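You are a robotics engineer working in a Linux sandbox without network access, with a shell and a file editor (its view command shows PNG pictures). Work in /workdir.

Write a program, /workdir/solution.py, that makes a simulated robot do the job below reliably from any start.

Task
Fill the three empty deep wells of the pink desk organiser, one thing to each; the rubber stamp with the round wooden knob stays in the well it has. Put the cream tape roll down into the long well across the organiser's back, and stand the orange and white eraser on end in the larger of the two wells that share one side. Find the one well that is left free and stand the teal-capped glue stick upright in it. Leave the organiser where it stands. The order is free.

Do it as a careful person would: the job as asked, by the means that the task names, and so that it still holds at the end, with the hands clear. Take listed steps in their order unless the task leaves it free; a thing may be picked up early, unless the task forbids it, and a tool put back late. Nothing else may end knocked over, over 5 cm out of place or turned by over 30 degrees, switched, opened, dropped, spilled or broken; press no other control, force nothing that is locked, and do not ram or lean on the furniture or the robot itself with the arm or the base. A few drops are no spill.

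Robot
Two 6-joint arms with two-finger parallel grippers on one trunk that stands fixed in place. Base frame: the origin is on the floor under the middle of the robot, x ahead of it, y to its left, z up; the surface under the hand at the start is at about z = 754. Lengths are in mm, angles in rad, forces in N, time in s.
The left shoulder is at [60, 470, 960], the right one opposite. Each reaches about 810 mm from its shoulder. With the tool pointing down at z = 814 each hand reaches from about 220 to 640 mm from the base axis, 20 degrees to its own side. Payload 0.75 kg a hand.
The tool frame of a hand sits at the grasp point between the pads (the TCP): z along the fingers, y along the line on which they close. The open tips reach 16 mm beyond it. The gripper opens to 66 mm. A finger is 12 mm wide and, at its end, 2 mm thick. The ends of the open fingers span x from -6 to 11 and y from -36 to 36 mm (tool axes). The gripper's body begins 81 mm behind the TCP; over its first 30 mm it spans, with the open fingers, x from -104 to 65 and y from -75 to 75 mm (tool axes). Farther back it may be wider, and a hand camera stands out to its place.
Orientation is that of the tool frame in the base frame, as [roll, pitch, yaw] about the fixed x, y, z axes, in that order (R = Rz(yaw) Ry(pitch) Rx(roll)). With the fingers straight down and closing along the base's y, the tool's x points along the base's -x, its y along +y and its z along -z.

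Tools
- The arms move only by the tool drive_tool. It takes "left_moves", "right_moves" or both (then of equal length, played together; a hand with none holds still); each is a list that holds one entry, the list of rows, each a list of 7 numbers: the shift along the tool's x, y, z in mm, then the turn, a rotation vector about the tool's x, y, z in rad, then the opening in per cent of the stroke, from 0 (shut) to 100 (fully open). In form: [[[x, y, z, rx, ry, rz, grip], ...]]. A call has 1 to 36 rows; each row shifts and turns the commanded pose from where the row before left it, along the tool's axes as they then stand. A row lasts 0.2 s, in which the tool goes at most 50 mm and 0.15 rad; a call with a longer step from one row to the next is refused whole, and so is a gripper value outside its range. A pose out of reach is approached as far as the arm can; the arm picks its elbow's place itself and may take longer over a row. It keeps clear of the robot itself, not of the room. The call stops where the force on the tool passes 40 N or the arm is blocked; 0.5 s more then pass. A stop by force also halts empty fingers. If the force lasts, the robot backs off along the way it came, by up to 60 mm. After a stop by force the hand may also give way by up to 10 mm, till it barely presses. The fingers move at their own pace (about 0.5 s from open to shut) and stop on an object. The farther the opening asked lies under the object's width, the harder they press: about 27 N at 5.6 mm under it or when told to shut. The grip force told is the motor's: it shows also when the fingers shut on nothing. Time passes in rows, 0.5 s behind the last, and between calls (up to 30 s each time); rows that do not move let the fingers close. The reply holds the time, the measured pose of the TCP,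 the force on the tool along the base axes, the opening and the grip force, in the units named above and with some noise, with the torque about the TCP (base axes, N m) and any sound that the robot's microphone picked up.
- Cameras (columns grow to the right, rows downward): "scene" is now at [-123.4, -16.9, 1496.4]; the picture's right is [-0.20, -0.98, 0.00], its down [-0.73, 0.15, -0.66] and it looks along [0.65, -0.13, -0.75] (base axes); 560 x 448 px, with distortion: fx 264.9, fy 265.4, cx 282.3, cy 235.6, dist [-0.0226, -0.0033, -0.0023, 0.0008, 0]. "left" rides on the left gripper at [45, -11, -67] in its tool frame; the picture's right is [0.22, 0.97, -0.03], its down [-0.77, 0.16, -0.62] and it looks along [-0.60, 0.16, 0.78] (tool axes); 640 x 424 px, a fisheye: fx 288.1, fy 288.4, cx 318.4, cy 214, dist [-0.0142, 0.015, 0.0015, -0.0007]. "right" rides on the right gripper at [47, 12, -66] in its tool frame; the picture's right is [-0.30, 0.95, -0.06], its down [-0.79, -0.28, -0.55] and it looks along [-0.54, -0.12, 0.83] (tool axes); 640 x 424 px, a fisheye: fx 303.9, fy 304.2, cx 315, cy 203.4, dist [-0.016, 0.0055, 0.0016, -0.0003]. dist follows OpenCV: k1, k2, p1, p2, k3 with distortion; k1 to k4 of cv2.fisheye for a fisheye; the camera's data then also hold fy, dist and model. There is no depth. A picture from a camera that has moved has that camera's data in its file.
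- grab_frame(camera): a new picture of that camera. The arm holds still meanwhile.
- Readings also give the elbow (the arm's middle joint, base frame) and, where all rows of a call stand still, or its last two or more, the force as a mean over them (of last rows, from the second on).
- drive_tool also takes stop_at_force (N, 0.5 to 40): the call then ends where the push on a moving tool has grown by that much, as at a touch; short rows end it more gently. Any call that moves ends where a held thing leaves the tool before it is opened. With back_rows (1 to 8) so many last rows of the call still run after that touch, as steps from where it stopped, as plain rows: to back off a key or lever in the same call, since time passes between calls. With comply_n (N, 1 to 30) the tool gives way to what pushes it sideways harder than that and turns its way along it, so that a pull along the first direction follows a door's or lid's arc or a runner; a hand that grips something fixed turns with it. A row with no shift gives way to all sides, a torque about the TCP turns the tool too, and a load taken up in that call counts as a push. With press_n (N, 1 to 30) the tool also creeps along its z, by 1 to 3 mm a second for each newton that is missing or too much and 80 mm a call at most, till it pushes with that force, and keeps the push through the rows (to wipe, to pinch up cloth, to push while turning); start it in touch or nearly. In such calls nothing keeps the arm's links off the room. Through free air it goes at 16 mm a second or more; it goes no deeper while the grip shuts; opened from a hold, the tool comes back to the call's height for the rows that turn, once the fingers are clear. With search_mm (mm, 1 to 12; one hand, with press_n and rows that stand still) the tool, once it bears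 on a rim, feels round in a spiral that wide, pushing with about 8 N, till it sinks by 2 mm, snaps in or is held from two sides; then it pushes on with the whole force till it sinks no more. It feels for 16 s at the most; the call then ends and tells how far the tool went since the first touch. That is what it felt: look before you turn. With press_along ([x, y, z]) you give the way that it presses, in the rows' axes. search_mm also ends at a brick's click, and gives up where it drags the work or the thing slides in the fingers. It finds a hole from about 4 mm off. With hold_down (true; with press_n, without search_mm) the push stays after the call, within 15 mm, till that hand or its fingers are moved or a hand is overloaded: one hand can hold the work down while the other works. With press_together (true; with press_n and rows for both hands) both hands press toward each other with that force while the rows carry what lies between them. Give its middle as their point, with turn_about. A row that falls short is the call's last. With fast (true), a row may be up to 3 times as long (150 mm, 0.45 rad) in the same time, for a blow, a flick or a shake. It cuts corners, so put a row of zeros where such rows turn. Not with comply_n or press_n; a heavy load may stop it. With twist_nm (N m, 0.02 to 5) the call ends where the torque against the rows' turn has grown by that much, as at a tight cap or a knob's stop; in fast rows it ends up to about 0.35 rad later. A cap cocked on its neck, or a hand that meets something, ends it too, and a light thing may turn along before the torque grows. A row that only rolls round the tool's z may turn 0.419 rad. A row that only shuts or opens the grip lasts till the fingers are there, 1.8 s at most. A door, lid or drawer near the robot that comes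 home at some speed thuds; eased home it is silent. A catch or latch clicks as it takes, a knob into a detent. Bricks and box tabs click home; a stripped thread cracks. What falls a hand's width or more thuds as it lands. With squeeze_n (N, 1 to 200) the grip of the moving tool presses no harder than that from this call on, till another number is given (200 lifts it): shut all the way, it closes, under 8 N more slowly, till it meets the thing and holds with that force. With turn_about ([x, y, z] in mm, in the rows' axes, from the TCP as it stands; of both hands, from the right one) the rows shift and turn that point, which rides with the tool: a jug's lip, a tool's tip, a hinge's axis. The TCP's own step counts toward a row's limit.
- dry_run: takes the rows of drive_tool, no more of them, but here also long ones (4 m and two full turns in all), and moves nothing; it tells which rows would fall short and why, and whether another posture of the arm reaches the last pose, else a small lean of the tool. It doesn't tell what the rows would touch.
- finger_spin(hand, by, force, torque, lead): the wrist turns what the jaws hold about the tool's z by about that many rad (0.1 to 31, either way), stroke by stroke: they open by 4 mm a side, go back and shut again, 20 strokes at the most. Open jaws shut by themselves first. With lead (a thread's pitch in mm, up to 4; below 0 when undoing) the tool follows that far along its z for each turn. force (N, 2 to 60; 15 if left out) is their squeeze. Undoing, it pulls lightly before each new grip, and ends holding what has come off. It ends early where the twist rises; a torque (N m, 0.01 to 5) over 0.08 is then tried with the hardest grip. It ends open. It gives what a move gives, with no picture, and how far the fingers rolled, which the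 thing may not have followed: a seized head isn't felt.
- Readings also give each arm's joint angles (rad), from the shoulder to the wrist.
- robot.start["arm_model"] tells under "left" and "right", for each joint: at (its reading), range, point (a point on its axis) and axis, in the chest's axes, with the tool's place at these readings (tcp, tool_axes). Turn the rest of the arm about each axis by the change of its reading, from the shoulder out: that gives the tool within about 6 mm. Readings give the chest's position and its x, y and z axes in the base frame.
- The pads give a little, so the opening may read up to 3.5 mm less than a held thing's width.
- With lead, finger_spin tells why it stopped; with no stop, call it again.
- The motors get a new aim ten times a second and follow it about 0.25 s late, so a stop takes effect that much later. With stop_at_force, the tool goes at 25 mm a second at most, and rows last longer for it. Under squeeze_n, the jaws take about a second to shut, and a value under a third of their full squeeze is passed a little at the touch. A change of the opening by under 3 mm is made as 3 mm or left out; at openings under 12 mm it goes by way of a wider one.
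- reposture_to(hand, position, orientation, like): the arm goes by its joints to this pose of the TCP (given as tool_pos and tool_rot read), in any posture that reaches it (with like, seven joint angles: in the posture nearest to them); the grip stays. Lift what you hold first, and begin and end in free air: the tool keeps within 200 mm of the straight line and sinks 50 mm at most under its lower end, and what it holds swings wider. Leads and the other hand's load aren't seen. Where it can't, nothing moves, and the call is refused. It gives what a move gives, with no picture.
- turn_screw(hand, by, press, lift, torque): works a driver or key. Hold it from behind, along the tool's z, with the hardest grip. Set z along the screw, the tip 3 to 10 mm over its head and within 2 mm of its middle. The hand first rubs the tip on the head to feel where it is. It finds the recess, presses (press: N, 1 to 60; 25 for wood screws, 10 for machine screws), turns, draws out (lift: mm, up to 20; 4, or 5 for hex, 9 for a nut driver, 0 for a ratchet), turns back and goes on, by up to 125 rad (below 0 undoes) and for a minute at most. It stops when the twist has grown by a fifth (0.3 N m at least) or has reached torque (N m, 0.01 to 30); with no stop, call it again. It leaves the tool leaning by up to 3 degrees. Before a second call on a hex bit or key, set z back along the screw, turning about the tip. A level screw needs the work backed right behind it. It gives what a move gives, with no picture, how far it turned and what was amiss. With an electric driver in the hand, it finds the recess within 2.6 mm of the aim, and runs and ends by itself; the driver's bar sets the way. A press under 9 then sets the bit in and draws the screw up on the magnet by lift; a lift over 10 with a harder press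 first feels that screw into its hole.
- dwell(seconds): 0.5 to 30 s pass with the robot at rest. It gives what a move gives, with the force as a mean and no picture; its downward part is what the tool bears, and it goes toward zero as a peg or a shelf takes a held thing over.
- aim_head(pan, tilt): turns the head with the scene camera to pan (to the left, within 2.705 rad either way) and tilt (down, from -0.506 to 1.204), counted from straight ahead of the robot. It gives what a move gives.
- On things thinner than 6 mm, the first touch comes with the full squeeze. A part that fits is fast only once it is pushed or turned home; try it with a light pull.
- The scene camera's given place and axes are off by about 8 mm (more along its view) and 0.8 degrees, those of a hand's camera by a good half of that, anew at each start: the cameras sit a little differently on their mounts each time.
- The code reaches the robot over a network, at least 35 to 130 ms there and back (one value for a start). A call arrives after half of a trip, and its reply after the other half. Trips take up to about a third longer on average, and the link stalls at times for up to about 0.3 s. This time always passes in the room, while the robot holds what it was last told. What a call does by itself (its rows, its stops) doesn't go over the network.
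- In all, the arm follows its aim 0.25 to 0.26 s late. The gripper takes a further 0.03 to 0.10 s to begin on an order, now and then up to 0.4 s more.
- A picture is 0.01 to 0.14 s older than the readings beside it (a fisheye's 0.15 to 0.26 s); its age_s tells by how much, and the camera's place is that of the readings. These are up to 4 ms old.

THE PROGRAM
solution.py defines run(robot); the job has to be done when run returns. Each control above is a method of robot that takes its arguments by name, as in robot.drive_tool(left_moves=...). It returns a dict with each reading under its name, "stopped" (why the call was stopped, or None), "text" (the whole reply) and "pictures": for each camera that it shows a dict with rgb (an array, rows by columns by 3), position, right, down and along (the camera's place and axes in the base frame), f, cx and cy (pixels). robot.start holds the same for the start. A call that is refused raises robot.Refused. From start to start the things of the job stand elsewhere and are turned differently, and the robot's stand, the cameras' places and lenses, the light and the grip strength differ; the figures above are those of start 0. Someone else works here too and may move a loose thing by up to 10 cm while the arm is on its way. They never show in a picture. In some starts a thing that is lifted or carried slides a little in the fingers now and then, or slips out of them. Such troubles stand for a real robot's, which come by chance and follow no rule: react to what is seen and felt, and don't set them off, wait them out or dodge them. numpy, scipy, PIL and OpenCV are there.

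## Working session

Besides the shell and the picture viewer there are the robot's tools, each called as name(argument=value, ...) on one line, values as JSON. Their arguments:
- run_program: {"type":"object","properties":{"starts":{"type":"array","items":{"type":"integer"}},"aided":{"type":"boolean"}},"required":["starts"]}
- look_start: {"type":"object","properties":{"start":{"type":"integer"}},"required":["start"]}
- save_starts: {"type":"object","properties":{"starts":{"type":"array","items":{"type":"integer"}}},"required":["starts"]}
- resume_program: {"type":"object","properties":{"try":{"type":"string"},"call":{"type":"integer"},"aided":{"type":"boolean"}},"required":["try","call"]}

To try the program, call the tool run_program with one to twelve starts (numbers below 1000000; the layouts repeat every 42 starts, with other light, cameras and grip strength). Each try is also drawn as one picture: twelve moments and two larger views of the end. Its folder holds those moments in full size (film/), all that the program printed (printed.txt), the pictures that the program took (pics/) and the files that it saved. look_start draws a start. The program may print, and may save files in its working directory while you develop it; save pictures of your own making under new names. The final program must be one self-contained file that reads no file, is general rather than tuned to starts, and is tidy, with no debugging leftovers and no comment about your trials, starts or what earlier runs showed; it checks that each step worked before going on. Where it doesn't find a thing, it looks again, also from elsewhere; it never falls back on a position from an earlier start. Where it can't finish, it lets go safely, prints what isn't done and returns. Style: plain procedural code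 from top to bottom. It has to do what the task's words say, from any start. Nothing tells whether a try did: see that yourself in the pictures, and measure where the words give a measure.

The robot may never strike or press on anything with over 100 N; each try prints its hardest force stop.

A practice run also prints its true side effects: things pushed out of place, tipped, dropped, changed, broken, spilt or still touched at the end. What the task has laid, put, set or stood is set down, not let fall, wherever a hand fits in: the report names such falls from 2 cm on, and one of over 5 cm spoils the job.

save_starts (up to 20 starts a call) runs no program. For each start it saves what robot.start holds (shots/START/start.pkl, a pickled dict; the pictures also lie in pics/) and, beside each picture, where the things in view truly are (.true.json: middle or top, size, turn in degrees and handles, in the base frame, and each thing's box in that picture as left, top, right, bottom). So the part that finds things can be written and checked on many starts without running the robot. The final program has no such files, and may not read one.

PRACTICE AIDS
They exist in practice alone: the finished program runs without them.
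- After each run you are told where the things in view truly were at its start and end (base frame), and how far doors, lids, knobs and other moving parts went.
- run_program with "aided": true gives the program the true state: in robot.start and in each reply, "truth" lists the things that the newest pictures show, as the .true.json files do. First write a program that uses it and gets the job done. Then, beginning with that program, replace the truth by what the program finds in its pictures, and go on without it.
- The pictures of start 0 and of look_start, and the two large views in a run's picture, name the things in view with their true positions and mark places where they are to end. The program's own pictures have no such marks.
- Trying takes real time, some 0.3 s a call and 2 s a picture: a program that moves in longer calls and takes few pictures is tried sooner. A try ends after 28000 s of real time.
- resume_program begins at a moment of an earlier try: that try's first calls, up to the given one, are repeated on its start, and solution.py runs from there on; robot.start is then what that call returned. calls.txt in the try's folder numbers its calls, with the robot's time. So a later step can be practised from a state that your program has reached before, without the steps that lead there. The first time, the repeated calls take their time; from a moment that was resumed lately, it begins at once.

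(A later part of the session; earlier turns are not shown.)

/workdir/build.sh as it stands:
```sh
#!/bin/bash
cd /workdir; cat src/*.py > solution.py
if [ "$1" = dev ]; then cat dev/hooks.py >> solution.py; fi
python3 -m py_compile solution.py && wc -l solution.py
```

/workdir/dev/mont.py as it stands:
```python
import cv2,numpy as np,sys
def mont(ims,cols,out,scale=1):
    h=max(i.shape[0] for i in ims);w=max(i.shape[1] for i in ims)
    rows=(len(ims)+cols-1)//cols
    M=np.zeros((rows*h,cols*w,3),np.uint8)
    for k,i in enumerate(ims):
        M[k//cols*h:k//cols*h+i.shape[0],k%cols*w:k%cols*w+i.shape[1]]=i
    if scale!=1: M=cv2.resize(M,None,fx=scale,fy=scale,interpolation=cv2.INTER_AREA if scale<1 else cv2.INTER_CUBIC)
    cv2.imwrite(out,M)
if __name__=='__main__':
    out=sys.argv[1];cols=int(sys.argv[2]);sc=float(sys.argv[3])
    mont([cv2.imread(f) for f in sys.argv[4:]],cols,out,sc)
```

```bash
cd /workdir && cat src/g_plan.py src/h_handle.py src/z_run.py
```

```text
# ------------------------------------------------------------------ choosing how to take and put

def pinches(roll, height, bite):
    """Tool poses, at every pitch, whose fingertips reach by the bite past a point on a thing's axis."""
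    return (shift([0, 0, height]) @ turn('z', roll) @ turn('y', np.radians(np.arange(90, 271, 5)))
            @ shift([-TIP_X, 0, bite - TIP_Z]))


# The tool's poses in each thing's frame, and the turns that leave the thing's shape as it is.
GRASPS = {'glue stick': np.vstack([pinches(0, 34, 3), turn('x', np.pi) @ pinches(0, 34, 3)[::2]]),
          'tape roll': np.vstack([turn('x', QUARTER) @ pinches(0, 19, 3)[6:31:2], pinches(0, 0, 3)]),
          'eraser': np.vstack([pinches(0, 24, 2), pinches(QUARTER, 22, 0)])}
ROLLS = turn('z', np.arange(24) * np.pi / 12)
ALIKE = {'glue stick': ROLLS,
         'tape roll': np.vstack([ROLLS, ROLLS @ turn('x', np.pi)]),
         'eraser': np.vstack([ROLLS[::12], ROLLS[::12] @ turn('x', np.pi)])}

# How each thing may be put down on the desk, how it goes into its well, and what counts there.
PUT_DOWN = {'glue stick': np.vstack([ROLLS[:1], ROLLS[::2] @ turn('x', QUARTER)]),
            'tape roll': np.vstack([ROLLS[:1], ROLLS[:12] @ turn('x', QUARTER)]),
            'eraser': np.vstack([ROLLS[:12] @ rest for rest in RESTS['eraser'][:3]])}
STANDING = {'glue stick': np.eye(4), 'tape roll': turn('x', QUARTER), 'eraser': np.eye(4)}
WELL_SPREAD = {'glue stick': (8, 3, 0.3, 0, 0), 'tape roll': (70, 12, 0.35, 0.6, 0.4), 'eraser': (9, 11, QUARTER, 0, 0)}
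RIM_GAP = {'glue stick': 3.5, 'tape roll': 2.0, 'eraser': 1.2}
DROP_WEIGHT = {'glue stick': 1.2, 'tape roll': 1.0, 'eraser': 2.3}
SKEWS = turn('z', [0, -0.12, 0.12, -0.24, 0.24])
OPEN_TO_TAKE, OPEN_TO_RELEASE = 20.0, 3.5
LIFT, ENTRY_GAP = 35.0, 12.0
REGRASP_COST, ROLLING_COST = 14.0, 15.0


def backed_off(tool):
    return raised(tool, 15) @ shift([0, 0, -35])


def crowding(gaps):
    return np.where(gaps > 4, 0.03 * np.maximum(25 - gaps, 0) ** 2, np.inf)


def desk_costs(cell, arm, name, poses, grasps):
    """The cost of having the thing in each grasp at each pose on the desk, by pose, like turn and grasp."""
    tools = poses[:, None, None] @ ALIKE[name][:, None] @ grasps
    costs = np.full(tools.shape[:3], np.inf)
    good = (np.abs(tools[..., 2, 1]) < 0.25) & (tools[..., 2, 2] < -0.45)
    joints = joints_for(arm, np.stack([tools[good], backed_off(tools[good]), raised(tools[good], LIFT)], 1))
    over_desk = (tools[good][:, 2, :3] @ BODY.T).min(1) + tools[good][:, 2, 3] - cell['desk']
    cost = strain(arm, joints).max(1) + crowding(1.5 * over_desk - 4) + 2 * (1 + tools[good][:, 2, 2])
    cost += 400 * tools[good][:, 2, 1] ** 2
    fingers = finger_points(min(grasp_width(name, grasps[-1]) + OPEN_TO_TAKE, STROKE))
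    near = np.isfinite(cost)
    cost[near] += crowding(arm_gap(arm, joints[near, :2], fingers, standing_obstacles(cell, name)).min(1))
    costs[good] = cost
    return costs


def least_rise(name, points):
    """By how much each set of points (organiser's frame) has to rise to keep off the rims."""
    x, y, z = np.moveaxis(points.astype(np.float32), -1, 0)
    rim = np.where((np.abs(x) < 43) & (y < 40), TRAY_WALL_HEIGHT, RIM_HEIGHT) + RIM_GAP[name]
    return np.maximum(((wall_gap(name, x, y) < RIM_GAP[name]) * (rim - z)).max(-1), 0.5)


def well_costs(cell, arm, name, grasp, choices):
    """The cost of each choice of a pose in the well, and the tool's lowest pose over it.

    A choice is a shift in x and y, a turn, a tilt, a spin and the number of a like turn. The
    fingers taper, so the rims may keep them from taking the thing all the way to the floor.
    """
    x, y, yaw, tilt, spin, like = choices.T
    poses = (shift(np.c_[x, y, 0 * x] + [*WELL[name].mean(0), 0]) @ turn('z', yaw) @ turn('x', tilt)
             @ STANDING[name] @ ALIKE[name][like.astype(int)] @ turn('z', spin))
    costs, tools = np.full(len(choices), np.inf), poses @ grasp
    good = np.flatnonzero(tools[:, 2, 2] < -0.5)
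    poses = resting(name, poses[good], WELL_FLOOR)
    gaps = wall_gap(name, *apply(poses, SURFACE[name]).T[:2]).min(0)
    entries = joints_for(arm, cell['organiser'] @ raised(poses @ grasp, RIM_HEIGHT - WELL_FLOOR + ENTRY_GAP))
    kept = np.flatnonzero((gaps > 3) & (joint_room(entries) > 0))[:300]
    if not len(kept):
        return costs, tools
    good, lowest = good[kept], poses[kept] @ grasp
    fingers = finger_points(grasp_width(name, grasp), 2)
    drops = least_rise(name, apply(lowest, np.vstack([fingers, BODY[BODY[:, 2] > -115] + [0, 0, 4]])))
    tools[good] = cell['organiser'] @ raised(lowest, drops)
    joints = joints_for(arm, tools[good])
    around = [desk_slab(cell)] + [apply(cell[part], DIVIDER) for part in ('divider',) if part in cell]
    costs[good] = (DROP_WEIGHT[name] * np.interp(drops, [0, 18, 42, 48, 100], [0, 16, 50, 70, 400])
                   + 1.5 * np.maximum(6.5 - gaps[kept], 0) + (name != 'tape roll') * 0.5 * np.hypot(x, y)[good]
                   + strain(arm, entries[kept]) + strain(arm, joints)
                   + crowding(arm_gap(arm, joints, fingers[-12:], around)))
    return costs, tools


def way_into_well(cell, arm, name, grasp, rounds):
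    """The least cost that a search finds for putting the thing into its well in this grasp, and the tool's pose."""
    chance, spread = np.random.default_rng(0), np.array([*WELL_SPREAD[name], 0])
    choices = chance.uniform(-spread, spread, (1200 * rounds, 6))
    choices[:, 5] = chance.integers(len(ALIKE[name]), size=len(choices))
    for count in range(rounds):
        costs, tools = well_costs(cell, arm, name, grasp, choices)
        if not np.isfinite(costs.min()):
            break
        best = choices[np.argsort(costs)[:10]]
        choices = np.vstack([best, np.tile(best, (24, 1)) + chance.normal(0, spread / (4 + 2 * count), (240, 6))])
    return costs.min(), tools[costs.argmin()]


def free_spots(cell, name):
    """Poses on plain, free desk at which the thing could be put down to take it another way."""
    places = apply(cell['map frame'], grid(np.arange(-160, 321, 40), np.arange(-320, 1, 40), [0]))
    places = places[on_map(cell, 'plain round', places) > 45]
    places = places[gap_to(standing_obstacles(cell, name), places[:, None]) > 55]
    poses = shift(places[::1 + len(places) // 45])[:, None] @ PUT_DOWN[name]
    return resting(name, poses.reshape(-1, 4, 4), cell['desk'])


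def costs_to_go(cell, name):
    """What it costs to finish from each grasp of each arm, and from each free spot, with regrasps if need be."""
    if name not in cell['well costs']:
        cell['well costs'][name] = np.array([[way_into_well(cell, arm, name, grasp, 4)[0] for grasp in GRASPS[name]]
                                             for arm in cell['arms']])
    spots, from_grasp = free_spots(cell, name), cell['well costs'][name]
    handling = np.stack([desk_costs(cell, arm, name, spots, GRASPS[name]).min(1) + arm['handicap']
                         for arm in cell['arms']], 1)
    regrasping = REGRASP_COST + 0.1 * np.maximum(110 - on_map(cell, 'from edge', spots[:, :3, 3]), 0)
    regrasping += ROLLING_COST * (name == 'glue stick') * (spots[:, 2, 2] < 0.5)
    for _ in range(2):
        from_spot = (handling + from_grasp).min((1, 2)) + regrasping
        from_grasp = np.minimum(from_grasp, (handling + from_spot[:, None, None]).min(0, initial=np.inf))
    return from_grasp, spots, from_spot


def choose_take(cell, name):
    """The arm that should take the thing as it lies, the tool's pose at it, and the grasp once it is held.

    The two differ where the tool has to come at a skew, which goes when the fingers close.
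    """
    pose = cell['things'][name]
    skewed = resting(name, pose @ SKEWS, apply(pose, SURFACE[name])[:, 2].min())
    costs = np.array([desk_costs(cell, arm, name, skewed, GRASPS[name]) + arm['handicap'] + to_go
                      for arm, to_go in zip(cell['arms'], costs_to_go(cell, name)[0])])
    if not np.isfinite(costs.min()):
        del cell['things'][name]
        raise RuntimeError('no hand can bring the %s to its well' % name)
    arm, skew, like, grasp = np.unravel_index(costs.argmin(), costs.shape)
    grasp = ALIKE[name][like] @ GRASPS[name][grasp]
    return cell['arms'][arm], inverse(pose) @ skewed[skew] @ grasp, grasp


def choose_spot(cell, arm):
    """The cost of going on by way of the desk, and the pose in which to put the held thing down."""
    name = arm['holds']
    _, spots, from_spot = costs_to_go(cell, name)
    if not len(spots):
        return np.inf, None
    costs = desk_costs(cell, arm, name, spots, inverse(arm['held at'])[None])[..., 0] + from_spot[:, None]
    spot, like = np.unravel_index(costs.argmin(), costs.shape)
    return costs.min(), spots[spot] @ ALIKE[name][like]


# ------------------------------------------------------------------ checking

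# How red each thing looks in its well at the most, as a share of the walls' redness.
MOST_RED = {'glue stick': -0.25, 'tape roll': 0.64, 'eraser': 0.42}


def well_mouth(name):
    return np.r_[WELL[name].mean(0), RIM_HEIGHT]


def check_still_there(cell, arm, name):
    """Makes sure that a close view shows the thing about where it was, and notes its exact pose."""
    view = take_view(cell, arm)
    before, to_camera = cell['things'][name], inverse(view['camera'])
    numbers, clarity = track(view, name, lambda n: to_camera @ raised(slid(before, n), n[..., 3]), [5, 5, 0.15, 1.5])
    if clarity.mean() < 0.36:
        raise RuntimeError('the %s has moved' % name)
    cell['things'][name] = raised(slid(before, numbers), numbers[3])


def slid_in_fingers(numbers):
    """A shift, and turns about the point between the fingertips."""
    turns = turn('y', numbers[..., 4]) @ turn('x', numbers[..., 3]) @ turn('z', numbers[..., 5])
    return shift(numbers[..., :3]) @ about([TIP_X, 0, TIP_Z], turns)


def has_slid(arm, view):
    """Tells whether the held thing has slid or swung between the fingers, and notes how."""
    name, before = arm['holds'], arm['held at']

    def pose_at(numbers):
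        poses = slid_in_fingers(numbers) @ arm['held at']
        gripped = depth_inside(name, apply(inverse(poses), grid([-1.5, 8.2], [0], [TIP_Z - 8, TIP_Z]))).max(-1) > -1
        return inverse(arm['mount']) @ np.where(gripped[..., None, None], poses, arm['held at'])

    unmoved = (track(view, name, pose_at, [1, 0.8, 1, 0.012, 0.015, 0.012])[1] - 0.3).sum()
    for share in (0.7, 0.9):
        numbers, clarity = track(view, name, pose_at, [11, 0.8, 11, 0.015, 0.22, 0.015])
        far = length(numbers * [1, 0, 1, 0, 30, 0]) > 3.5
        if not far or clarity.mean() < 0.45 or share * (clarity - 0.3).sum() < unmoved:
            break
        arm['held at'], unmoved = arm['mount'] @ pose_at(numbers * [1, 0, 1, 0, 1, 0]), (clarity - 0.3).sum()
    return arm['held at'] is not before


def check_hold(cell, arm):
    """Makes sure that the thing is still held as it was, and gives the view that shows it."""
    view = take_view(cell, arm)
    if has_slid(arm, view):
        raise RuntimeError('the %s slid in the fingers' % arm['holds'])
    return view


def area_in_well(cell, view, name):
    """How many square mm of what shows down in the thing's well are far less red than its walls."""
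    camera, directions = inverse(cell['organiser']) @ view['camera'], all_rays(view['picture'])
    mouth, deep = [wall_gap(name, *on_level(camera, directions, height).T[:2]).T > gap
                   for height, gap in ((RIM_HEIGHT, 2), (WELL_FLOOR + 2 * HALF[name].max(), 0))]
    mouth &= ~view['robot'] & (directions[..., 2] > 0.6)
    if not mouth.any():
        return 0.0
    red = view['tints'][0]
    other = mouth & deep & (red < MOST_RED[name] * np.percentile(red[mouth], 70))
    scale = length(well_mouth(name) - camera[:3, 3]) / view['picture']['f']
    return sum(blob.sum() for blob in blobs(~grown(~other, 1), 5)[:1]) * scale ** 2


def shows_in_well(cell, name):
    """Looks into the thing's well, from up to three places."""
    point = apply(cell['organiser'], [well_mouth(name)])[0]
    for distance, slants in ((160, FROM_ABOVE), (125, FROM_ABOVE), (170, ANY_SLANT)):
        view = look_at(cell, nearest_arm(cell, point), point, distance, slants)
        if note_organiser(cell, view, well_mouth(name)) is not None and area_in_well(cell, view, name) > 30:
            return True
    return False


def shows_on_desk(cell, arm, name):
    """Looks at the thing's place from near by and then from farther off; forgets the place if it is empty."""
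    for distance in (180, 290):
        if name in note_things(cell, look_at(cell, arm, cell['things'][name][:3, 3], distance, ASLANT), [name]):
            return True
    del cell['things'][name]
    return False


def found_on_desk(cell, name):
    """Looks for a thing with the head, and then with the hands all round the organiser."""
    park(cell)
    for point in [None, *apply(cell['organiser'], grid([0, 200, -200], [-170, -300, 0, 170], [0]))]:
        view = take_view(cell) if point is None else look_at(cell, nearest_arm(cell, point), point, 300, ANY_SLANT)
        if name in note_things(cell, view, [name]):
            if shows_on_desk(cell, nearest_arm(cell, cell['things'][name][:3, 3]), name):
                return True
    return False


def whereabouts(cell, name):
    """Looks for a thing whose place isn't known, first where it is likeliest. Gives 'well', 'desk' or 'lost'."""
    if cell.pop('just put in', None) == name and shows_in_well(cell, name):
        return 'well'
    if found_on_desk(cell, name):
        return 'desk'
    return 'well' if shows_in_well(cell, name) else 'lost'


# ------------------------------------------------------------------ taking and putting

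def plan_take(cell, name):
    """Looks at the thing from near by, if need be with both hands, and chooses how to take it."""
    arm = nearest_arm(cell, cell['things'][name][:3, 3])
    for _ in range(3):
        point, looked_with = cell['things'][name][:3, 3], arm
        if not shows_on_desk(cell, arm, name):
            raise RuntimeError('the %s is not where it was' % name)
        arm, approach, grasp = choose_take(cell, name)
        if arm is looked_with and length(cell['things'][name][:3, 3] - point) < 40:
            break
    return arm, approach, grasp


def reach_round(cell, arm, name, approach):
    """Takes the open fingers round the thing. Where they meet the desk early, it lies that much higher."""
    glide(cell, arm, cell['things'][name] @ approach @ shift([0, 0, -20]), FINE)
    if not glide_till_touch(cell, arm, cell['things'][name] @ approach, FINE):
        early = (true_pose(arm, arm['joints']) - cell['things'][name] @ approach)[2, 3]
        cell['things'][name] = raised(cell['things'][name], np.clip(early + 1, 0, 7))
        check_still_there(cell, arm, name)
        glide(cell, arm, cell['things'][name] @ approach, FINE)


def take(cell, name):
    """Picks the thing up, and gives the arm that holds it."""
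    arm, approach, grasp = plan_take(cell, name)
    width = grasp_width(name, grasp)
    park(cell, arm)
    set_opening(cell, arm, width + OPEN_TO_TAKE)
    travel(cell, arm, joints_for(arm, backed_off(cell['things'][name] @ approach)), 2 * FINE)
    check_still_there(cell, arm, name)
    reach_round(cell, arm, name, approach)
    check_still_there(cell, arm, name)
    tool = true_pose(arm, arm['joints'])
    set_opening(cell, arm, 0)
    if not -4 < arm['opening'] - width < 2.5:
        set_opening(cell, arm, width + OPEN_TO_TAKE)
        raise RuntimeError('the fingers missed the %s' % name)
    off = to_vector(about([-TIP_X, 0, -TIP_Z], inverse(tool) @ cell['things'].pop(name) @ approach))
    arm['holds'], arm['held at'] = name, slid_in_fingers(off * [1, 0, 1, 0, 1, 0]) @ inverse(grasp)
    arm['taken at'], arm['tries'] = tool, 0
    glide(cell, arm, raised(tool, LIFT))
    return arm


def let_go(cell, arm):
    """Opens the fingers just enough, and gives the thing's width."""
    width = grasp_width(arm['holds'], inverse(arm['held at']))
    arm['holds'] = None
    set_opening(cell, arm, width + OPEN_TO_RELEASE)
    return width


def put_on_desk(cell, arm, spot):
    name, tool = arm['holds'], spot @ inverse(arm['held at'])
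    travel(cell, arm, joints_for(arm, raised(tool, LIFT)), 3 * FINE)
    check_hold(cell, arm)
    if glide_till_touch(cell, arm, raised(tool, 10), FINE):
        glide_till_touch(cell, arm, raised(tool, -1.5))
    cell['things'][name] = spot
    set_opening(cell, arm, let_go(cell, arm) + OPEN_TO_TAKE)
    glide(cell, arm, backed_off(tool))


def put_back(cell):
    """Sets down whatever is held where it was taken."""
    for arm in cell['arms']:
        if arm['holds']:
            pose = arm['taken at'] @ arm['held at']
            put_on_desk(cell, arm, max(pose, resting(arm['holds'], pose, cell['desk']), key=lambda spot: spot[2, 3]))


def put_into_well(cell, arm, tool):
    name, lowest = arm['holds'], inverse(cell['organiser']) @ tool
    depth = RIM_HEIGHT - apply(lowest @ arm['held at'], SURFACE[name])[:, 2].min()
    travel(cell, arm, joints_for(arm, highest_over(cell, arm, raised(tool, depth + ENTRY_GAP), 18)), 3 * FINE)
    moved = note_organiser(cell, check_hold(cell, arm), well_mouth(name))
    if moved is None:
        glide(cell, arm, raised(tool, depth + 8))
        moved = note_organiser(cell, check_hold(cell, arm), well_mouth(name))
    if moved is not None and moved > 10:
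        raise RuntimeError('the organiser has moved')
    for height in (depth + 5, depth - 16):
        glide(cell, arm, raised(cell['organiser'] @ lowest, height), 1.5 * FINE)
    note_organiser(cell, check_hold(cell, arm), well_mouth(name))
    tool = cell['organiser'] @ lowest
    glide(cell, arm, raised(tool, 12), FINE)
    if glide_till_touch(cell, arm, tool) and true_pose(arm, arm['joints'])[2, 3] > tool[2, 3] + 2.5:
        glide_till_touch(cell, arm, tool)
    cell['just put in'] = name
    let_go(cell, arm)
    glide(cell, arm, raised(tool, depth + ENTRY_GAP))


def next_step(cell, name):
    """Brings the thing one step nearer to its well. Gives 'well' or 'lost' when there is no step left."""
    arm = next((arm for arm in cell['arms'] if arm['holds'] == name), None)
    if arm is None:
        put_back(cell)
        place = 'desk' if name in cell['things'] else whereabouts(cell, name)
        if place != 'desk':
            return place
        arm = take(cell, name)
    has_slid(arm, take_view(cell, arm))
    arm['tries'] += 1
    desk_cost, spot = choose_spot(cell, arm)
    well_cost, tool = way_into_well(cell, arm, name, inverse(arm['held at']), 10)
    if arm['tries'] > 3 or not np.isfinite(min(desk_cost, well_cost)):
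        put_back(cell)
    elif well_cost < desk_cost + 8:
        put_into_well(cell, arm, tool)
    else:
        put_on_desk(cell, arm, spot)
    return None


def clear_hands(cell):
    put_back(cell)
    for arm in cell['arms']:
        back_out(cell, arm)
    park(cell)
    return True


def lower_and_let_go(cell):
    """Lowers what can't be put back onto whatever lies under it, and clears the hands."""
    for arm in cell['arms']:
        if arm['holds']:
            poses = raised(true_pose(arm, arm['joints']), -np.arange(0, 600, 2))
            gaps = arm_gap(arm, joints_for(arm, poses), tool_points(arm), standing_obstacles(cell) + [desk_slab(cell)])
            glide_till_touch(cell, arm, poses[np.argmax(gaps < 2)])
            let_go(cell, arm)
    return clear_hands(cell)


def keep_trying(cell, times, step, *arguments):
    """Repeats a step, each time from free air, till it gives an outcome. Gives that, or None."""
    for _ in range(times):
        try:
            for arm in cell['arms']:
                back_out(cell, arm)
            outcome = step(cell, *arguments)
            if outcome:
                return outcome
        except (RuntimeError, ValueError, cell['robot'].Refused) as trouble:
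            print('Setback: %s.' % trouble)
    return None


def run(robot):
    cell = {'robot': robot, 'arms': [new_arm(robot.start, hand) for hand in HANDS], 'desk': USUAL_DESK_HEIGHT,
            'head error': np.zeros(3), 'things': {}, 'well costs': {}, 'chance': np.random.default_rng(0)}
    not_done = list(NAMES)
    if keep_trying(cell, 3, survey):
        for name in NAMES * 3:
            if name in not_done and keep_trying(cell, 12, next_step, name) == 'well':
                not_done.remove(name)
    if not (keep_trying(cell, 4, clear_hands) or keep_trying(cell, 2, lower_and_let_go)):
        print('Not done: the hands are not clear.')
    for name in not_done:
        print('Not done: the %s is not in its well.' % name)
```

```bash
cd /workdir && bash build.sh dev && ls dev | head -80 && cat dev/judge.py
```

```text
1786 solution.py
Ts5.pkl
base.py
cal.pkl
calfit.py
div.pkl
divdata.py
divest.py
divshow.py
e1.py
e2.py
e3.py
ed.py
explib.py
fake.py
feas.py
fingfit.py
fp.py
hand.py
hand2.py
hand3.py
hooks.py
judge.py
lay.py
lib.py
m1.png
m2.png
mont.py
o1.py
org2.py
orgfit.py
p1005.py
paths.py
paths2.py
plan.py
reach.py
rel.py
rel2.py
resurvey.py
seen.py
sheet.py
show.py
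slides.py
slips.py
solution_v029.py.bak
t.py
t1.py
t2.py
tr.py
views.pkl
vis.py
from lib import *
import re
for f in sorted(sum([glob.glob(f'/workdir/runs/{int(r):03d}_*/log.pkl') for r in sys.argv[1:]],[])):
    D=pickle.load(open(f,'rb'));T={};o0=None
    for a,k,r in D['log']:
        for t in r.get('truth') or []:
            T[t['name']]=t
            if t['name']=='desk organiser' and o0 is None: o0=t
    txt=open(f.replace('log.pkl','debug.txt')).read()
    out=f[14:-8].ljust(14)
    if o0:
        o=T['desk organiser'];O=shift(np.array(o['centre'])-[0,0,50])@turn('z',np.radians(o['yaw']));out+=' org %.0f'%length(np.array(o['centre'])-o0['centre'])
        for name in NAMES:
            t=T[name];p=apply(inverse(O),[t['centre']])[0];ok=wall_gap(name,p[0],p[1])>0 and p[2]<56 and (name[0]=='t' or abs(t.get('tilt',0)%180-(90 if name[0]=='e' else 0))<15)
            out+=' | %s %s z%.0f tilt %s'%(name[0],'ok' if ok else 'BAD',p[2],t.get('tilt'))
    print(out,'| drops',[(re.findall(r'way in %s.*drop (\d+)'%n,txt) or ['-'])[-1] for n in NAMES],'takes',txt.count('opening 0.0'),'area',re.findall(r'area .* (\d+)',txt),'None'*txt.count('off None'),'cpu',txt.split()[-1][:4])
```

run_program(starts=[3021,3024,3026,3027], aided=true)

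```text
start 3021: the program ran to its end; ended at 476 s after 205 calls; force stops 0; side effects: none; picture: runs/030_start3021/film.png
truly, at the start (base frame, mm): tape roll middle [239.0, -11.0, 767.0], turned -105.0 degrees; glue stick middle [263.0, 165.0, 807.0], turned -36.0 degrees; pink organiser small well top [384.0, 151.0, 763.0], turned -107.0 degrees; eraser middle [278.0, -155.0, 765.0], turned -123.0 degrees; rubber stamp middle [370.0, 2.0, 802.0], turned -17.0 degrees; upper drawer of the pink organiser middle [381.0, 75.0, 815.0], slid to 0.0 (shut 0.0, open 72.0); desk organiser middle [413.0, 65.0, 809.0], turned -107.0 degrees; lower drawer of the pink organiser middle [381.0, 75.0, 776.0], slid to 0.0 (shut 0.0, open 72.0); printed sheet middle [608.0, -220.0, 760.0], its own corners [[453.0, -125.0, 759.0], [466.0, -334.0, 761.0], [762.0, -315.0, 768.0], [749.0, -107.0, 759.0]], 100% lying open
truly, at the end (base frame, mm): tape roll middle [481.0, 84.0, 788.0], turned -105.0 degrees; glue stick middle [386.0, 151.0, 811.0], turned -62.0 degrees; pink organiser small well top [386.0, 151.0, 763.0], turned -108.0 degrees; eraser middle [432.0, 135.0, 794.0], turned -32.0 degrees; pink organiser square well top [431.0, 137.0, 763.0], turned -108.0 degrees
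truly, parts that move: upper drawer of the pink organiser slides from 0 (shut) to 72 (open) mm: 0 at the start, 0 to 0 on the way, 0 at the end; lower drawer of the pink organiser slides from 0 (shut) to 72 (open) mm: 0 at the start, 0 to 0 on the way, 0 at the end
Setback: the eraser slid in the fingers.

start 3024: the program ran to its end; ended at 438 s after 187 calls; force stops 0; side effects: none; picture: runs/030_start3024/film.png
truly, at the start (base frame, mm): tape roll middle [286.0, 107.0, 762.0], turned 156.0 degrees; glue stick middle [446.0, 67.0, 802.0], turned -37.0 degrees; pink organiser small well top [522.0, 134.0, 758.0], turned -95.0 degrees; eraser middle [441.0, -141.0, 760.0], turned -117.0 degrees; rubber stamp middle [540.0, -14.0, 797.0], turned -5.0 degrees; upper drawer of the pink organiser middle [535.0, 59.0, 810.0], slid to 0.0 (shut 0.0, open 72.0); lower drawer of the pink organiser middle [535.0, 59.0, 770.0], slid to 0.0 (shut 0.0, open 72.0); desk organiser middle [568.0, 56.0, 804.0], turned -95.0 degrees
truly, at the end (base frame, mm): tape roll middle [625.0, 94.0, 783.0], turned -85.0 degrees; pink organiser long well top [616.0, 53.0, 758.0], turned -95.0 degrees; glue stick middle [523.0, 136.0, 806.0], turned -42.0 degrees; pink organiser small well top [522.0, 135.0, 758.0], turned -95.0 degrees; eraser middle [568.0, 129.0, 789.0], turned 160.0 degrees; pink organiser square well top [570.0, 131.0, 758.0], turned -95.0 degrees
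truly, parts that move: upper drawer of the pink organiser slides from 0 (shut) to 72 (open) mm: 0 at the start, 0 to 0 on the way, 0 at the end; lower drawer of the pink organiser slides from 0 (shut) to 72 (open) mm: 0 at the start, 0 to 0 on the way, 0 at the end
Setback: no hand can bring the tape roll to its well.
Setback: the tape roll slid in the fingers.
Setback: the tape roll slid in the fingers.

start 3026: the program ran to its end; ended at 428 s after 181 calls; force stops 0; side effects: none; picture: runs/030_start3026/film.png
truly, at the start (base frame, mm): tape roll middle [384.0, 68.0, 750.0], turned 173.0 degrees; glue stick middle [330.0, 84.0, 790.0], turned -112.0 degrees; pink organiser small well top [501.0, 89.0, 746.0], turned -97.0 degrees; eraser middle [400.0, -180.0, 748.0], turned 94.0 degrees; upper drawer of the pink organiser middle [512.0, 14.0, 798.0], slid to 0.0 (shut 0.0, open 72.0); rubber stamp middle [515.0, -60.0, 785.0], turned -7.0 degrees; lower drawer of the pink organiser middle [512.0, 14.0, 758.0], slid to 0.0 (shut 0.0, open 72.0); desk organiser middle [545.0, 10.0, 792.0], turned -97.0 degrees
truly, at the end (base frame, mm): tape roll middle [597.0, -42.0, 771.0], turned -96.0 degrees; pink organiser long well top [592.0, 6.0, 746.0], turned -97.0 degrees; glue stick middle [501.0, 91.0, 794.0], turned -127.0 degrees; pink organiser small well top [501.0, 91.0, 746.0], turned -97.0 degrees; eraser middle [545.0, 85.0, 777.0], turned -10.0 degrees
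truly, parts that move: upper drawer of the pink organiser slides from 0 (shut) to 72 (open) mm: 0 at the start, 0 to 0 on the way, 0 at the end; lower drawer of the pink organiser slides from 0 (shut) to 72 (open) mm: 0 at the start, 0 to 0 on the way, 0 at the end
Setback: the tape roll has moved.

start 3027: the program ran to its end; ended at 394 s after 167 calls; force stops 0; side effects: none; picture: runs/030_start3027/film.png
truly, at the start (base frame, mm): tape roll middle [335.0, -47.0, 752.0], turned 19.0 degrees; glue stick middle [374.0, 73.0, 793.0], turned 126.0 degrees; pink organiser small well top [522.0, 191.0, 748.0], turned -66.0 degrees; eraser middle [455.0, -220.0, 750.0], turned 125.0 degrees; upper drawer of the pink organiser middle [570.0, 132.0, 801.0], slid to 0.0 (shut 0.0, open 72.0); lower drawer of the pink organiser middle [570.0, 132.0, 761.0], slid to 0.0 (shut 0.0, open 72.0); desk organiser middle [600.0, 146.0, 794.0], turned -66.0 degrees; rubber stamp middle [610.0, 70.0, 787.0], turned 24.0 degrees
truly, at the end (base frame, mm): tape roll middle [630.0, 196.0, 773.0], turned -45.0 degrees; pink organiser long well top [643.0, 167.0, 748.0], turned -66.0 degrees; glue stick middle [522.0, 193.0, 797.0], turned 148.0 degrees; pink organiser small well top [521.0, 192.0, 748.0], turned -66.0 degrees; eraser middle [565.0, 212.0, 779.0], turned 11.0 degrees
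truly, parts that move: upper drawer of the pink organiser slides from 0 (shut) to 72 (open) mm: 0 at the start, 0 to 0 on the way, 0 at the end; lower drawer of the pink organiser slides from 0 (shut) to 72 (open) mm: 0 at the start, 0 to 0 on the way, 0 at the end
```

```bash
cd /workdir && bash build.sh && grep -v -E "glide|track|opening" runs/030_start3027/debug.txt | cut -c1-220; echo; grep -v -E "glide|track|opening" runs/030_start3024/debug.txt | cut -c1-220; cat dev/lib.py; sed -n 1,200p runs/029_start3027/calls.txt | cut -c1-90 | sed -n '50,137p' | awk '{printf "%s | ", $0} END {print ""}' | cut -c1-4000
```

```text
1708 solution.py
[4] seen glue stick [365.   82.2 802.5] up [0. 0. 1.] yaw 0 vs truth  0.4s
[4] seen tape roll [321.8 -38.7 779. ] up [-0.  1.  0.] yaw -45 vs truth  0.4s
[4] seen eraser [ 440.4 -202.2  759.8] up [0. 1. 0.] yaw -149 vs truth  0.4s
[4] divider [-193.1 -240.3] 20.5
[20] calibrated left calls 16 res mm [0.4 0.6 1.9 0.6 0.7 0.6 1.2] mrad [2.2 5.9 8.9 3.5 4.9 4.6 5.8] err [  0.    6.2  -6.4 -33.  -51.6 -39.1   0.   -0.   -0. ] mount [ 0.1 -2.5 -2.8] 1.6s
[20] divider [-218.3 -224.3] 14.5
[24] divider [-214.3 -228.1] 15.5
[24] seen glue stick [388.6  83.8 790.1] up [0. 0. 1.] yaw 0 vs truth [-0.5  3.4 -0.5] 0.4s
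[24] seen tape roll [337.4 -27.6 749.6] up [-0.  0.  1.] yaw -0 vs truth [-12.7  12.    0. ] 0.4s
[24] seen eraser [ 464.7 -205.8  747.4] up [-0.  1.  0.] yaw -149 vs truth [-5.5  6.8 -0.2] 0.4s
[26] seen glue stick [388.3  78.3 790.1] up [-0.  0.  1.] yaw -0 vs truth [-0.9 -2.1 -0.5] 0.1s
[26] plan take glue stick left lean -10 1.5s
[35] spot cost 22 [310.8 140.6 790.1] lean -10
[35] way in glue stick cost 6 lean -10 drop 4 at [-73.1 -52.6  56.9]
[38] organiser off 1.1
[41] organiser off 0.3
[48] organiser off 0.9
[48] area glue stick 483
[50] seen tape roll [351.2 -40.5 749.6] up [ 0. -0.  1.] yaw -0 vs truth [ 1.3 -1.9  0. ] 0.3s
[50] plan take tape roll left lean 35 2.1s
[61] spot cost 55 [364.1 121.8 766.6] lean -55
[61] way in tape roll cost 70 lean -25 drop 45 at [-40.4  47.9  74.9]
[71] seen tape roll [366.9 120.1 766.6] up [-0.  1. -0.] yaw -46 vs truth [-0.1 -3.3  0. ] 0.1s
[71] plan take tape roll left lean 2 1.3s
[81] spot cost 52 [310.8 140.6 766.6] lean -5
[81] way in tape roll cost 38 lean -33 drop 33 at [-30.5  48.3  62.5]
[84] organiser off 2.4
[88] organiser off 1.2
[95] organiser off 0.6
[95] area tape roll 469
[112] calibrated right calls 17 res mm [0.8 0.9 1.1 0.8 2.1 3.9 0.8] mrad [4.1 6.5 2.6 3.  5.  3.8 1.7] err [ -2.7  -5.4   6.1 -14.1  28.9  -2.4   4.1  -0.1  -1.8] mount [ 2.7  4.  -3.4] 2.1s
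[114] seen eraser [ 451.1 -225.   749.5] up [0. 1. 0.] yaw -145 vs truth [-6.6  0.8 -0.2] 0.3s
[114] plan take eraser right lean -40 2.1s
[116] seen eraser [ 454.6 -224.9  749.5] up [-0.  1.  0.] yaw -146 vs truth [-3.1  0.9 -0.2] 0.3s
[116] plan take eraser right lean -40 0.9s
[128] spot cost 30 [345.3  68.4 774.7] lean 50
[128] no way in
[142] seen eraser [343.1  72.5 774.7] up [-0.  0. -1.] yaw 30 vs truth [-0.6  4.4  0. ] 0.2s
[142] plan take eraser left lean -10 0.9s
[152] spot cost 28 [310.8 140.6 774.7] lean -10
[152] way in eraser cost 11 lean -10 drop 4 at [-73.4  -4.8  38.6]
[156] organiser off 0.7
[159] organiser off 0.5
[166] organiser off 0.9
[166] area eraser 133
[167] cpu 32.728412654

[4] seen glue stick [455.2  77.3 802.5] up [-0. -0.  1.] yaw 0 vs truth [-1.5 -3.2  0.5] 0.4s
[4] seen tape roll [295.3 119.5 762. ] up [-0. -0.  1.] yaw 0 vs truth [-1.5 -1.   0. ] 0.4s
[4] seen eraser [ 449.1 -127.6  759.8] up [-0.  1.  0.] yaw -29 vs truth [-2.6 -0.1 -0.2] 0.4s
[4] divider [-232.9  -81.9] 3.5
[20] calibrated left calls 16 res mm [0.6 0.4 1.1 0.8 1.  0.3 1. ] mrad [2.3 3.7 7.6 4.2 4.8 2.8 4.3] err [ 0.   3.4 -9.7 74.2 -8.3 33.2  0.   0.   0. ] mount [ 5.2  3.3 -9.6] 1.4s
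[20] divider [-229.7  -92.4] 5.5
[24] divider [-232.2  -83.9] 4.0
[24] seen glue stick [439.2  49.4 801. ] up [-0.  0.  1.] yaw 0 vs truth [-1.8 -3.1  0.5] 0.4s
[24] seen tape roll [278.8  91.6 760.5] up [-0.  0.  1.] yaw 0 vs truth [-2.2 -0.9  0. ] 0.4s
[24] seen eraser [ 433.  -155.9  758.3] up [-0.  1.  0.] yaw -29 vs truth [-3.  -0.4 -0.2] 0.4s
[26] seen glue stick [441.3  55.  801. ] up [-0. -0.  1.] yaw -0 vs truth [0.3 2.6 0.5] 0.5s
[26] plan take glue stick left lean -20 1.8s
[38] spot cost 23 [381.9 222.5 801. ] lean -20
[38] way in glue stick cost 10 lean -20 drop 9 at [-73.1 -52.6  61. ]
[40] organiser off 0.2
[44] organiser off 0.3
[51] organiser off 1.0
[51] area glue stick 458
[53] seen tape roll [179.  -52.9 760.5] up [0. 0. 1.] yaw 0 vs truth [-102.2 -145.3    0. ] 0.1s
[53] PRINT Setback: no hand can bring the tape roll to its well.
[55] seen tape roll [278.9  91.4 760.5] up [0. 0. 1.] yaw -0 vs truth [-2.2 -1.1  0. ] 0.4s
[57] seen tape roll [282.4  99.3 760.5] up [-0.  0.  1.] yaw 0 vs truth [1.2 6.9 0. ] 0.3s
[59] seen tape roll [282.   99.5 760.5] up [-0. -0.  1.] yaw -0 vs truth [0.8 7.1 0. ] 0.2s
[59] plan take tape roll left lean 35 2.5s
[69] spot cost 86 [381.9 222.5 777.5] lean -55
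[69] way in tape roll cost 100 lean -31 drop 49 at [-40.4  49.6  79. ]
[79] seen tape roll [380.3 224.2 777.5] up [-0.  1.  0.] yaw 179 vs truth [3.1 4.7 0. ] 0.2s
[79] plan take tape roll left lean 2 2.7s
[89] spot cost 83 [381.9 222.5 777.5] lean -5
[89] way in tape roll cost 65 lean -38 drop 44 at [-33.5  48.   73.4]
[93] PRINT Setback: the tape roll slid in the fingers.
[94] spot cost 83 [381.9 222.5 777.5] lean -1
[94] way in tape roll cost 54 lean -40 drop 40 at [-28.6  47.8  69.5]
[96] organiser off 1.0
[102] PRINT Setback: the tape roll slid in the fingers.
[104] spot cost 83 [381.9 222.5 777.5] lean -1
[104] way in tape roll cost 48 lean -41 drop 37 at [-32.7  48.   67.4]
[106] organiser off 0.2
[110] organiser off 0.8
[118] organiser off 0.4
[118] area tape roll 432
[135] calibrated right calls 17 res mm [1.7 0.9 2.2 0.3 0.9 1.2 1. ] mrad [ 7.8  5.2 10.4  3.   6.8  2.3  6.4] err [  13.     5.8    8.1 -125.4   26.5  -61.    -3.8    3.9    0.6] mount [ 3.   0.4 -0.1] 2.0s
[137] seen eraser [ 436.3 -152.4  757.5] up [-0.  1.  0.] yaw -28 vs truth [-7.3  2.9 -0.2] 0.3s
[137] plan take eraser right lean 31 1.7s
[146] spot cost 52 [404.   59.1 782.7] lean -60
[146] no way in
[159] seen eraser [404.3  59.5 782.7] up [-0.  0.  1.] yaw 95 vs truth [-0.3  2.7  0. ] 0.5s
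[159] plan take eraser left lean -20 0.9s
[168] spot cost 49 [421.6 218.1 782.7] lean -20
[168] way in eraser cost 33 lean -20 drop 13 at [-72.7  -5.6  48.5]
[171] organiser off 0.9
[177] organiser off 0.9
[186] organiser off 0.9
[186] area eraser 149
[187] cpu 50.988423755
import glob,pickle,sys,time
_src=''.join(open(f).read() for f in sorted(glob.glob('/workdir/src/[a-y]_*.py')))
open('/tmp/_lib.py','w').write(_src);exec(compile(_src,'/tmp/_lib.py','exec'))
np.set_printoptions(suppress=True,linewidth=200)
from tr import truth,start,starts,org_pose
from mont import mont
from vis import draw
def getlog(run,s=None):
    f=glob.glob(f'/workdir/runs/{run:03d}_start{"*" if s is None else s}/log.pkl')[0]
    return pickle.load(open(f,'rb'))
class Replay:
    def __init__(s,rep): s.rep=rep
    def __getattr__(s,n): return lambda **k:s.rep
def getview(D,n,cell=None):
    """view of call n (1-based)"""
    c=cell or dict([c for k,c in D['cells'] if k==n][0]);name,k,rep=D['log'][n-1];c['robot']=Replay(rep)
    arm=None if k['camera']=='scene' else c['arms'][HANDS.index(k['camera'])]
    if arm and cell: arm['opening']=[c for k,c in D['cells'] if k==n][0]['arms'][HANDS.index(arm['hand'])]['opening']
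    return c,arm,take_view(c,arm)
def pic(D,n): return D['log'][n-1][2]['pictures'][D['log'][n-1][1]['camera']]
def pics(D): return [k for k,c in D['cells']]
def cmds(D):
    """per drive call: n, hand, command joints, read joints, reply"""
    P={h:read_pose(D['start'],h) for h in HANDS};out=[]
    for n,(name,k,rep) in enumerate(D['log'],1):
        if name!='drive_tool': continue
        h='left' if 'left_moves' in k else 'right';Q=[nominal_joints(h,P[h])]
        for row in k[h+'_moves'][0]: P[h]=P[h]@from_vector(row[:6]);Q.append(nominal_joints(h,P[h]))
        out.append((n,h,np.array(Q),nominal_joints(h,read_pose(rep,h)),rep))
        if rep['stopped']: P[h]=read_pose(rep,h)
    return out
def trace(r,s,a,b):
    for n,h,Q,q,rep in cmds(getlog(r,s)):
        if a<=n<=b: print(n,h,len(Q)-1,'q',q.round(3),'lag',((q-Q[-1])*1000).round(0),'F',rep[h+'_force'],rep['stopped'] or '')
50 107.3 s drive_tool | 51 108.9 s drive_tool | 52 110.3 s drive_tool | 53 114.7 s drive_tool | 54 116.1 s drive_tool | 55 118.7 s drive_tool | 56 118.8 s grab_frame | 57 123.8 s drive_tool | 58 123.8 s grab_frame | 59 127.8 s drive_tool | 60 133.2 s drive_tool | 61 134.8 s drive_tool | 62 134.9 s grab_frame | 63 139.3 s drive_tool | 64 139.4 s grab_frame | 65 146.0 s drive_tool | 66 146.1 s grab_frame | 67 150.4 s drive_tool | 68 150.5 s grab_frame | 69 155.0 s drive_tool | 70 160.2 s drive_tool | 71 160.3 s grab_frame | 72 167.2 s drive_tool | 73 173.4 s drive_tool | 74 173.5 s grab_frame | 75 177.9 s drive_tool | 76 178.0 s grab_frame | 77 180.9 s drive_tool | 78 181.0 s grab_frame | 79 186.4 s drive_tool | 80 191.6 s drive_tool | 81 191.7 s grab_frame | 82 194.8 s drive_tool | 83 194.8 s grab_frame | 84 197.8 s drive_tool | 85 197.9 s grab_frame | 86 202.0 s drive_tool | 87 202.1 s grab_frame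 | 88 205.9 s drive_tool | 89 210.5 s drive_tool | 90 214.9 s drive_tool | 91 215.0 s grab_frame | 92 217.4 s drive_tool | 93 219.4 s drive_tool | 94 219.5 s grab_frame | 95 221.2 s drive_tool | 96 223.6 s drive_tool | 97 223.6 s grab_frame | 98 231.4 s drive_tool | 99 238.0 s drive_tool | 100 239.8 s drive_tool | 101 239.9 s grab_frame | 102 242.7 s drive_tool | 103 244.3 s drive_tool | 104 246.1 s drive_tool | 105 247.3 s drive_tool | 106 248.7 s drive_tool | 107 251.5 s drive_tool | 108 252.9 s drive_tool | 109 258.5 s drive_tool | 110 263.1 s drive_tool | 111 263.2 s grab_frame | 112 265.8 s drive_tool | 113 270.6 s drive_tool | 114 270.7 s grab_frame | 115 273.3 s drive_tool | 116 274.9 s drive_tool | 117 276.9 s drive_tool | 118 277.0 s grab_frame | 119 278.6 s drive_tool | 120 281.0 s drive_tool | 121 281.1 s grab_frame | 122 287.0 s drive_tool | 123 291.2 s drive_tool | 124 292.8 s drive_tool | 125 292.9 s grab_frame | 126 295.8 s drive_tool | 127 298.0 s drive_tool | 128 298.1 s grab_frame | 129 301.8 s drive_tool | 130 303.4 s drive_tool | 131 305.2 s drive_tool | 132 306.4 s drive_tool | 133 310.8 s drive_tool | 134 312.2 s drive_tool | 135 318.6 s drive_tool | 136 318.7 s grab_frame | 137 326.0 s drive_tool | 
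```

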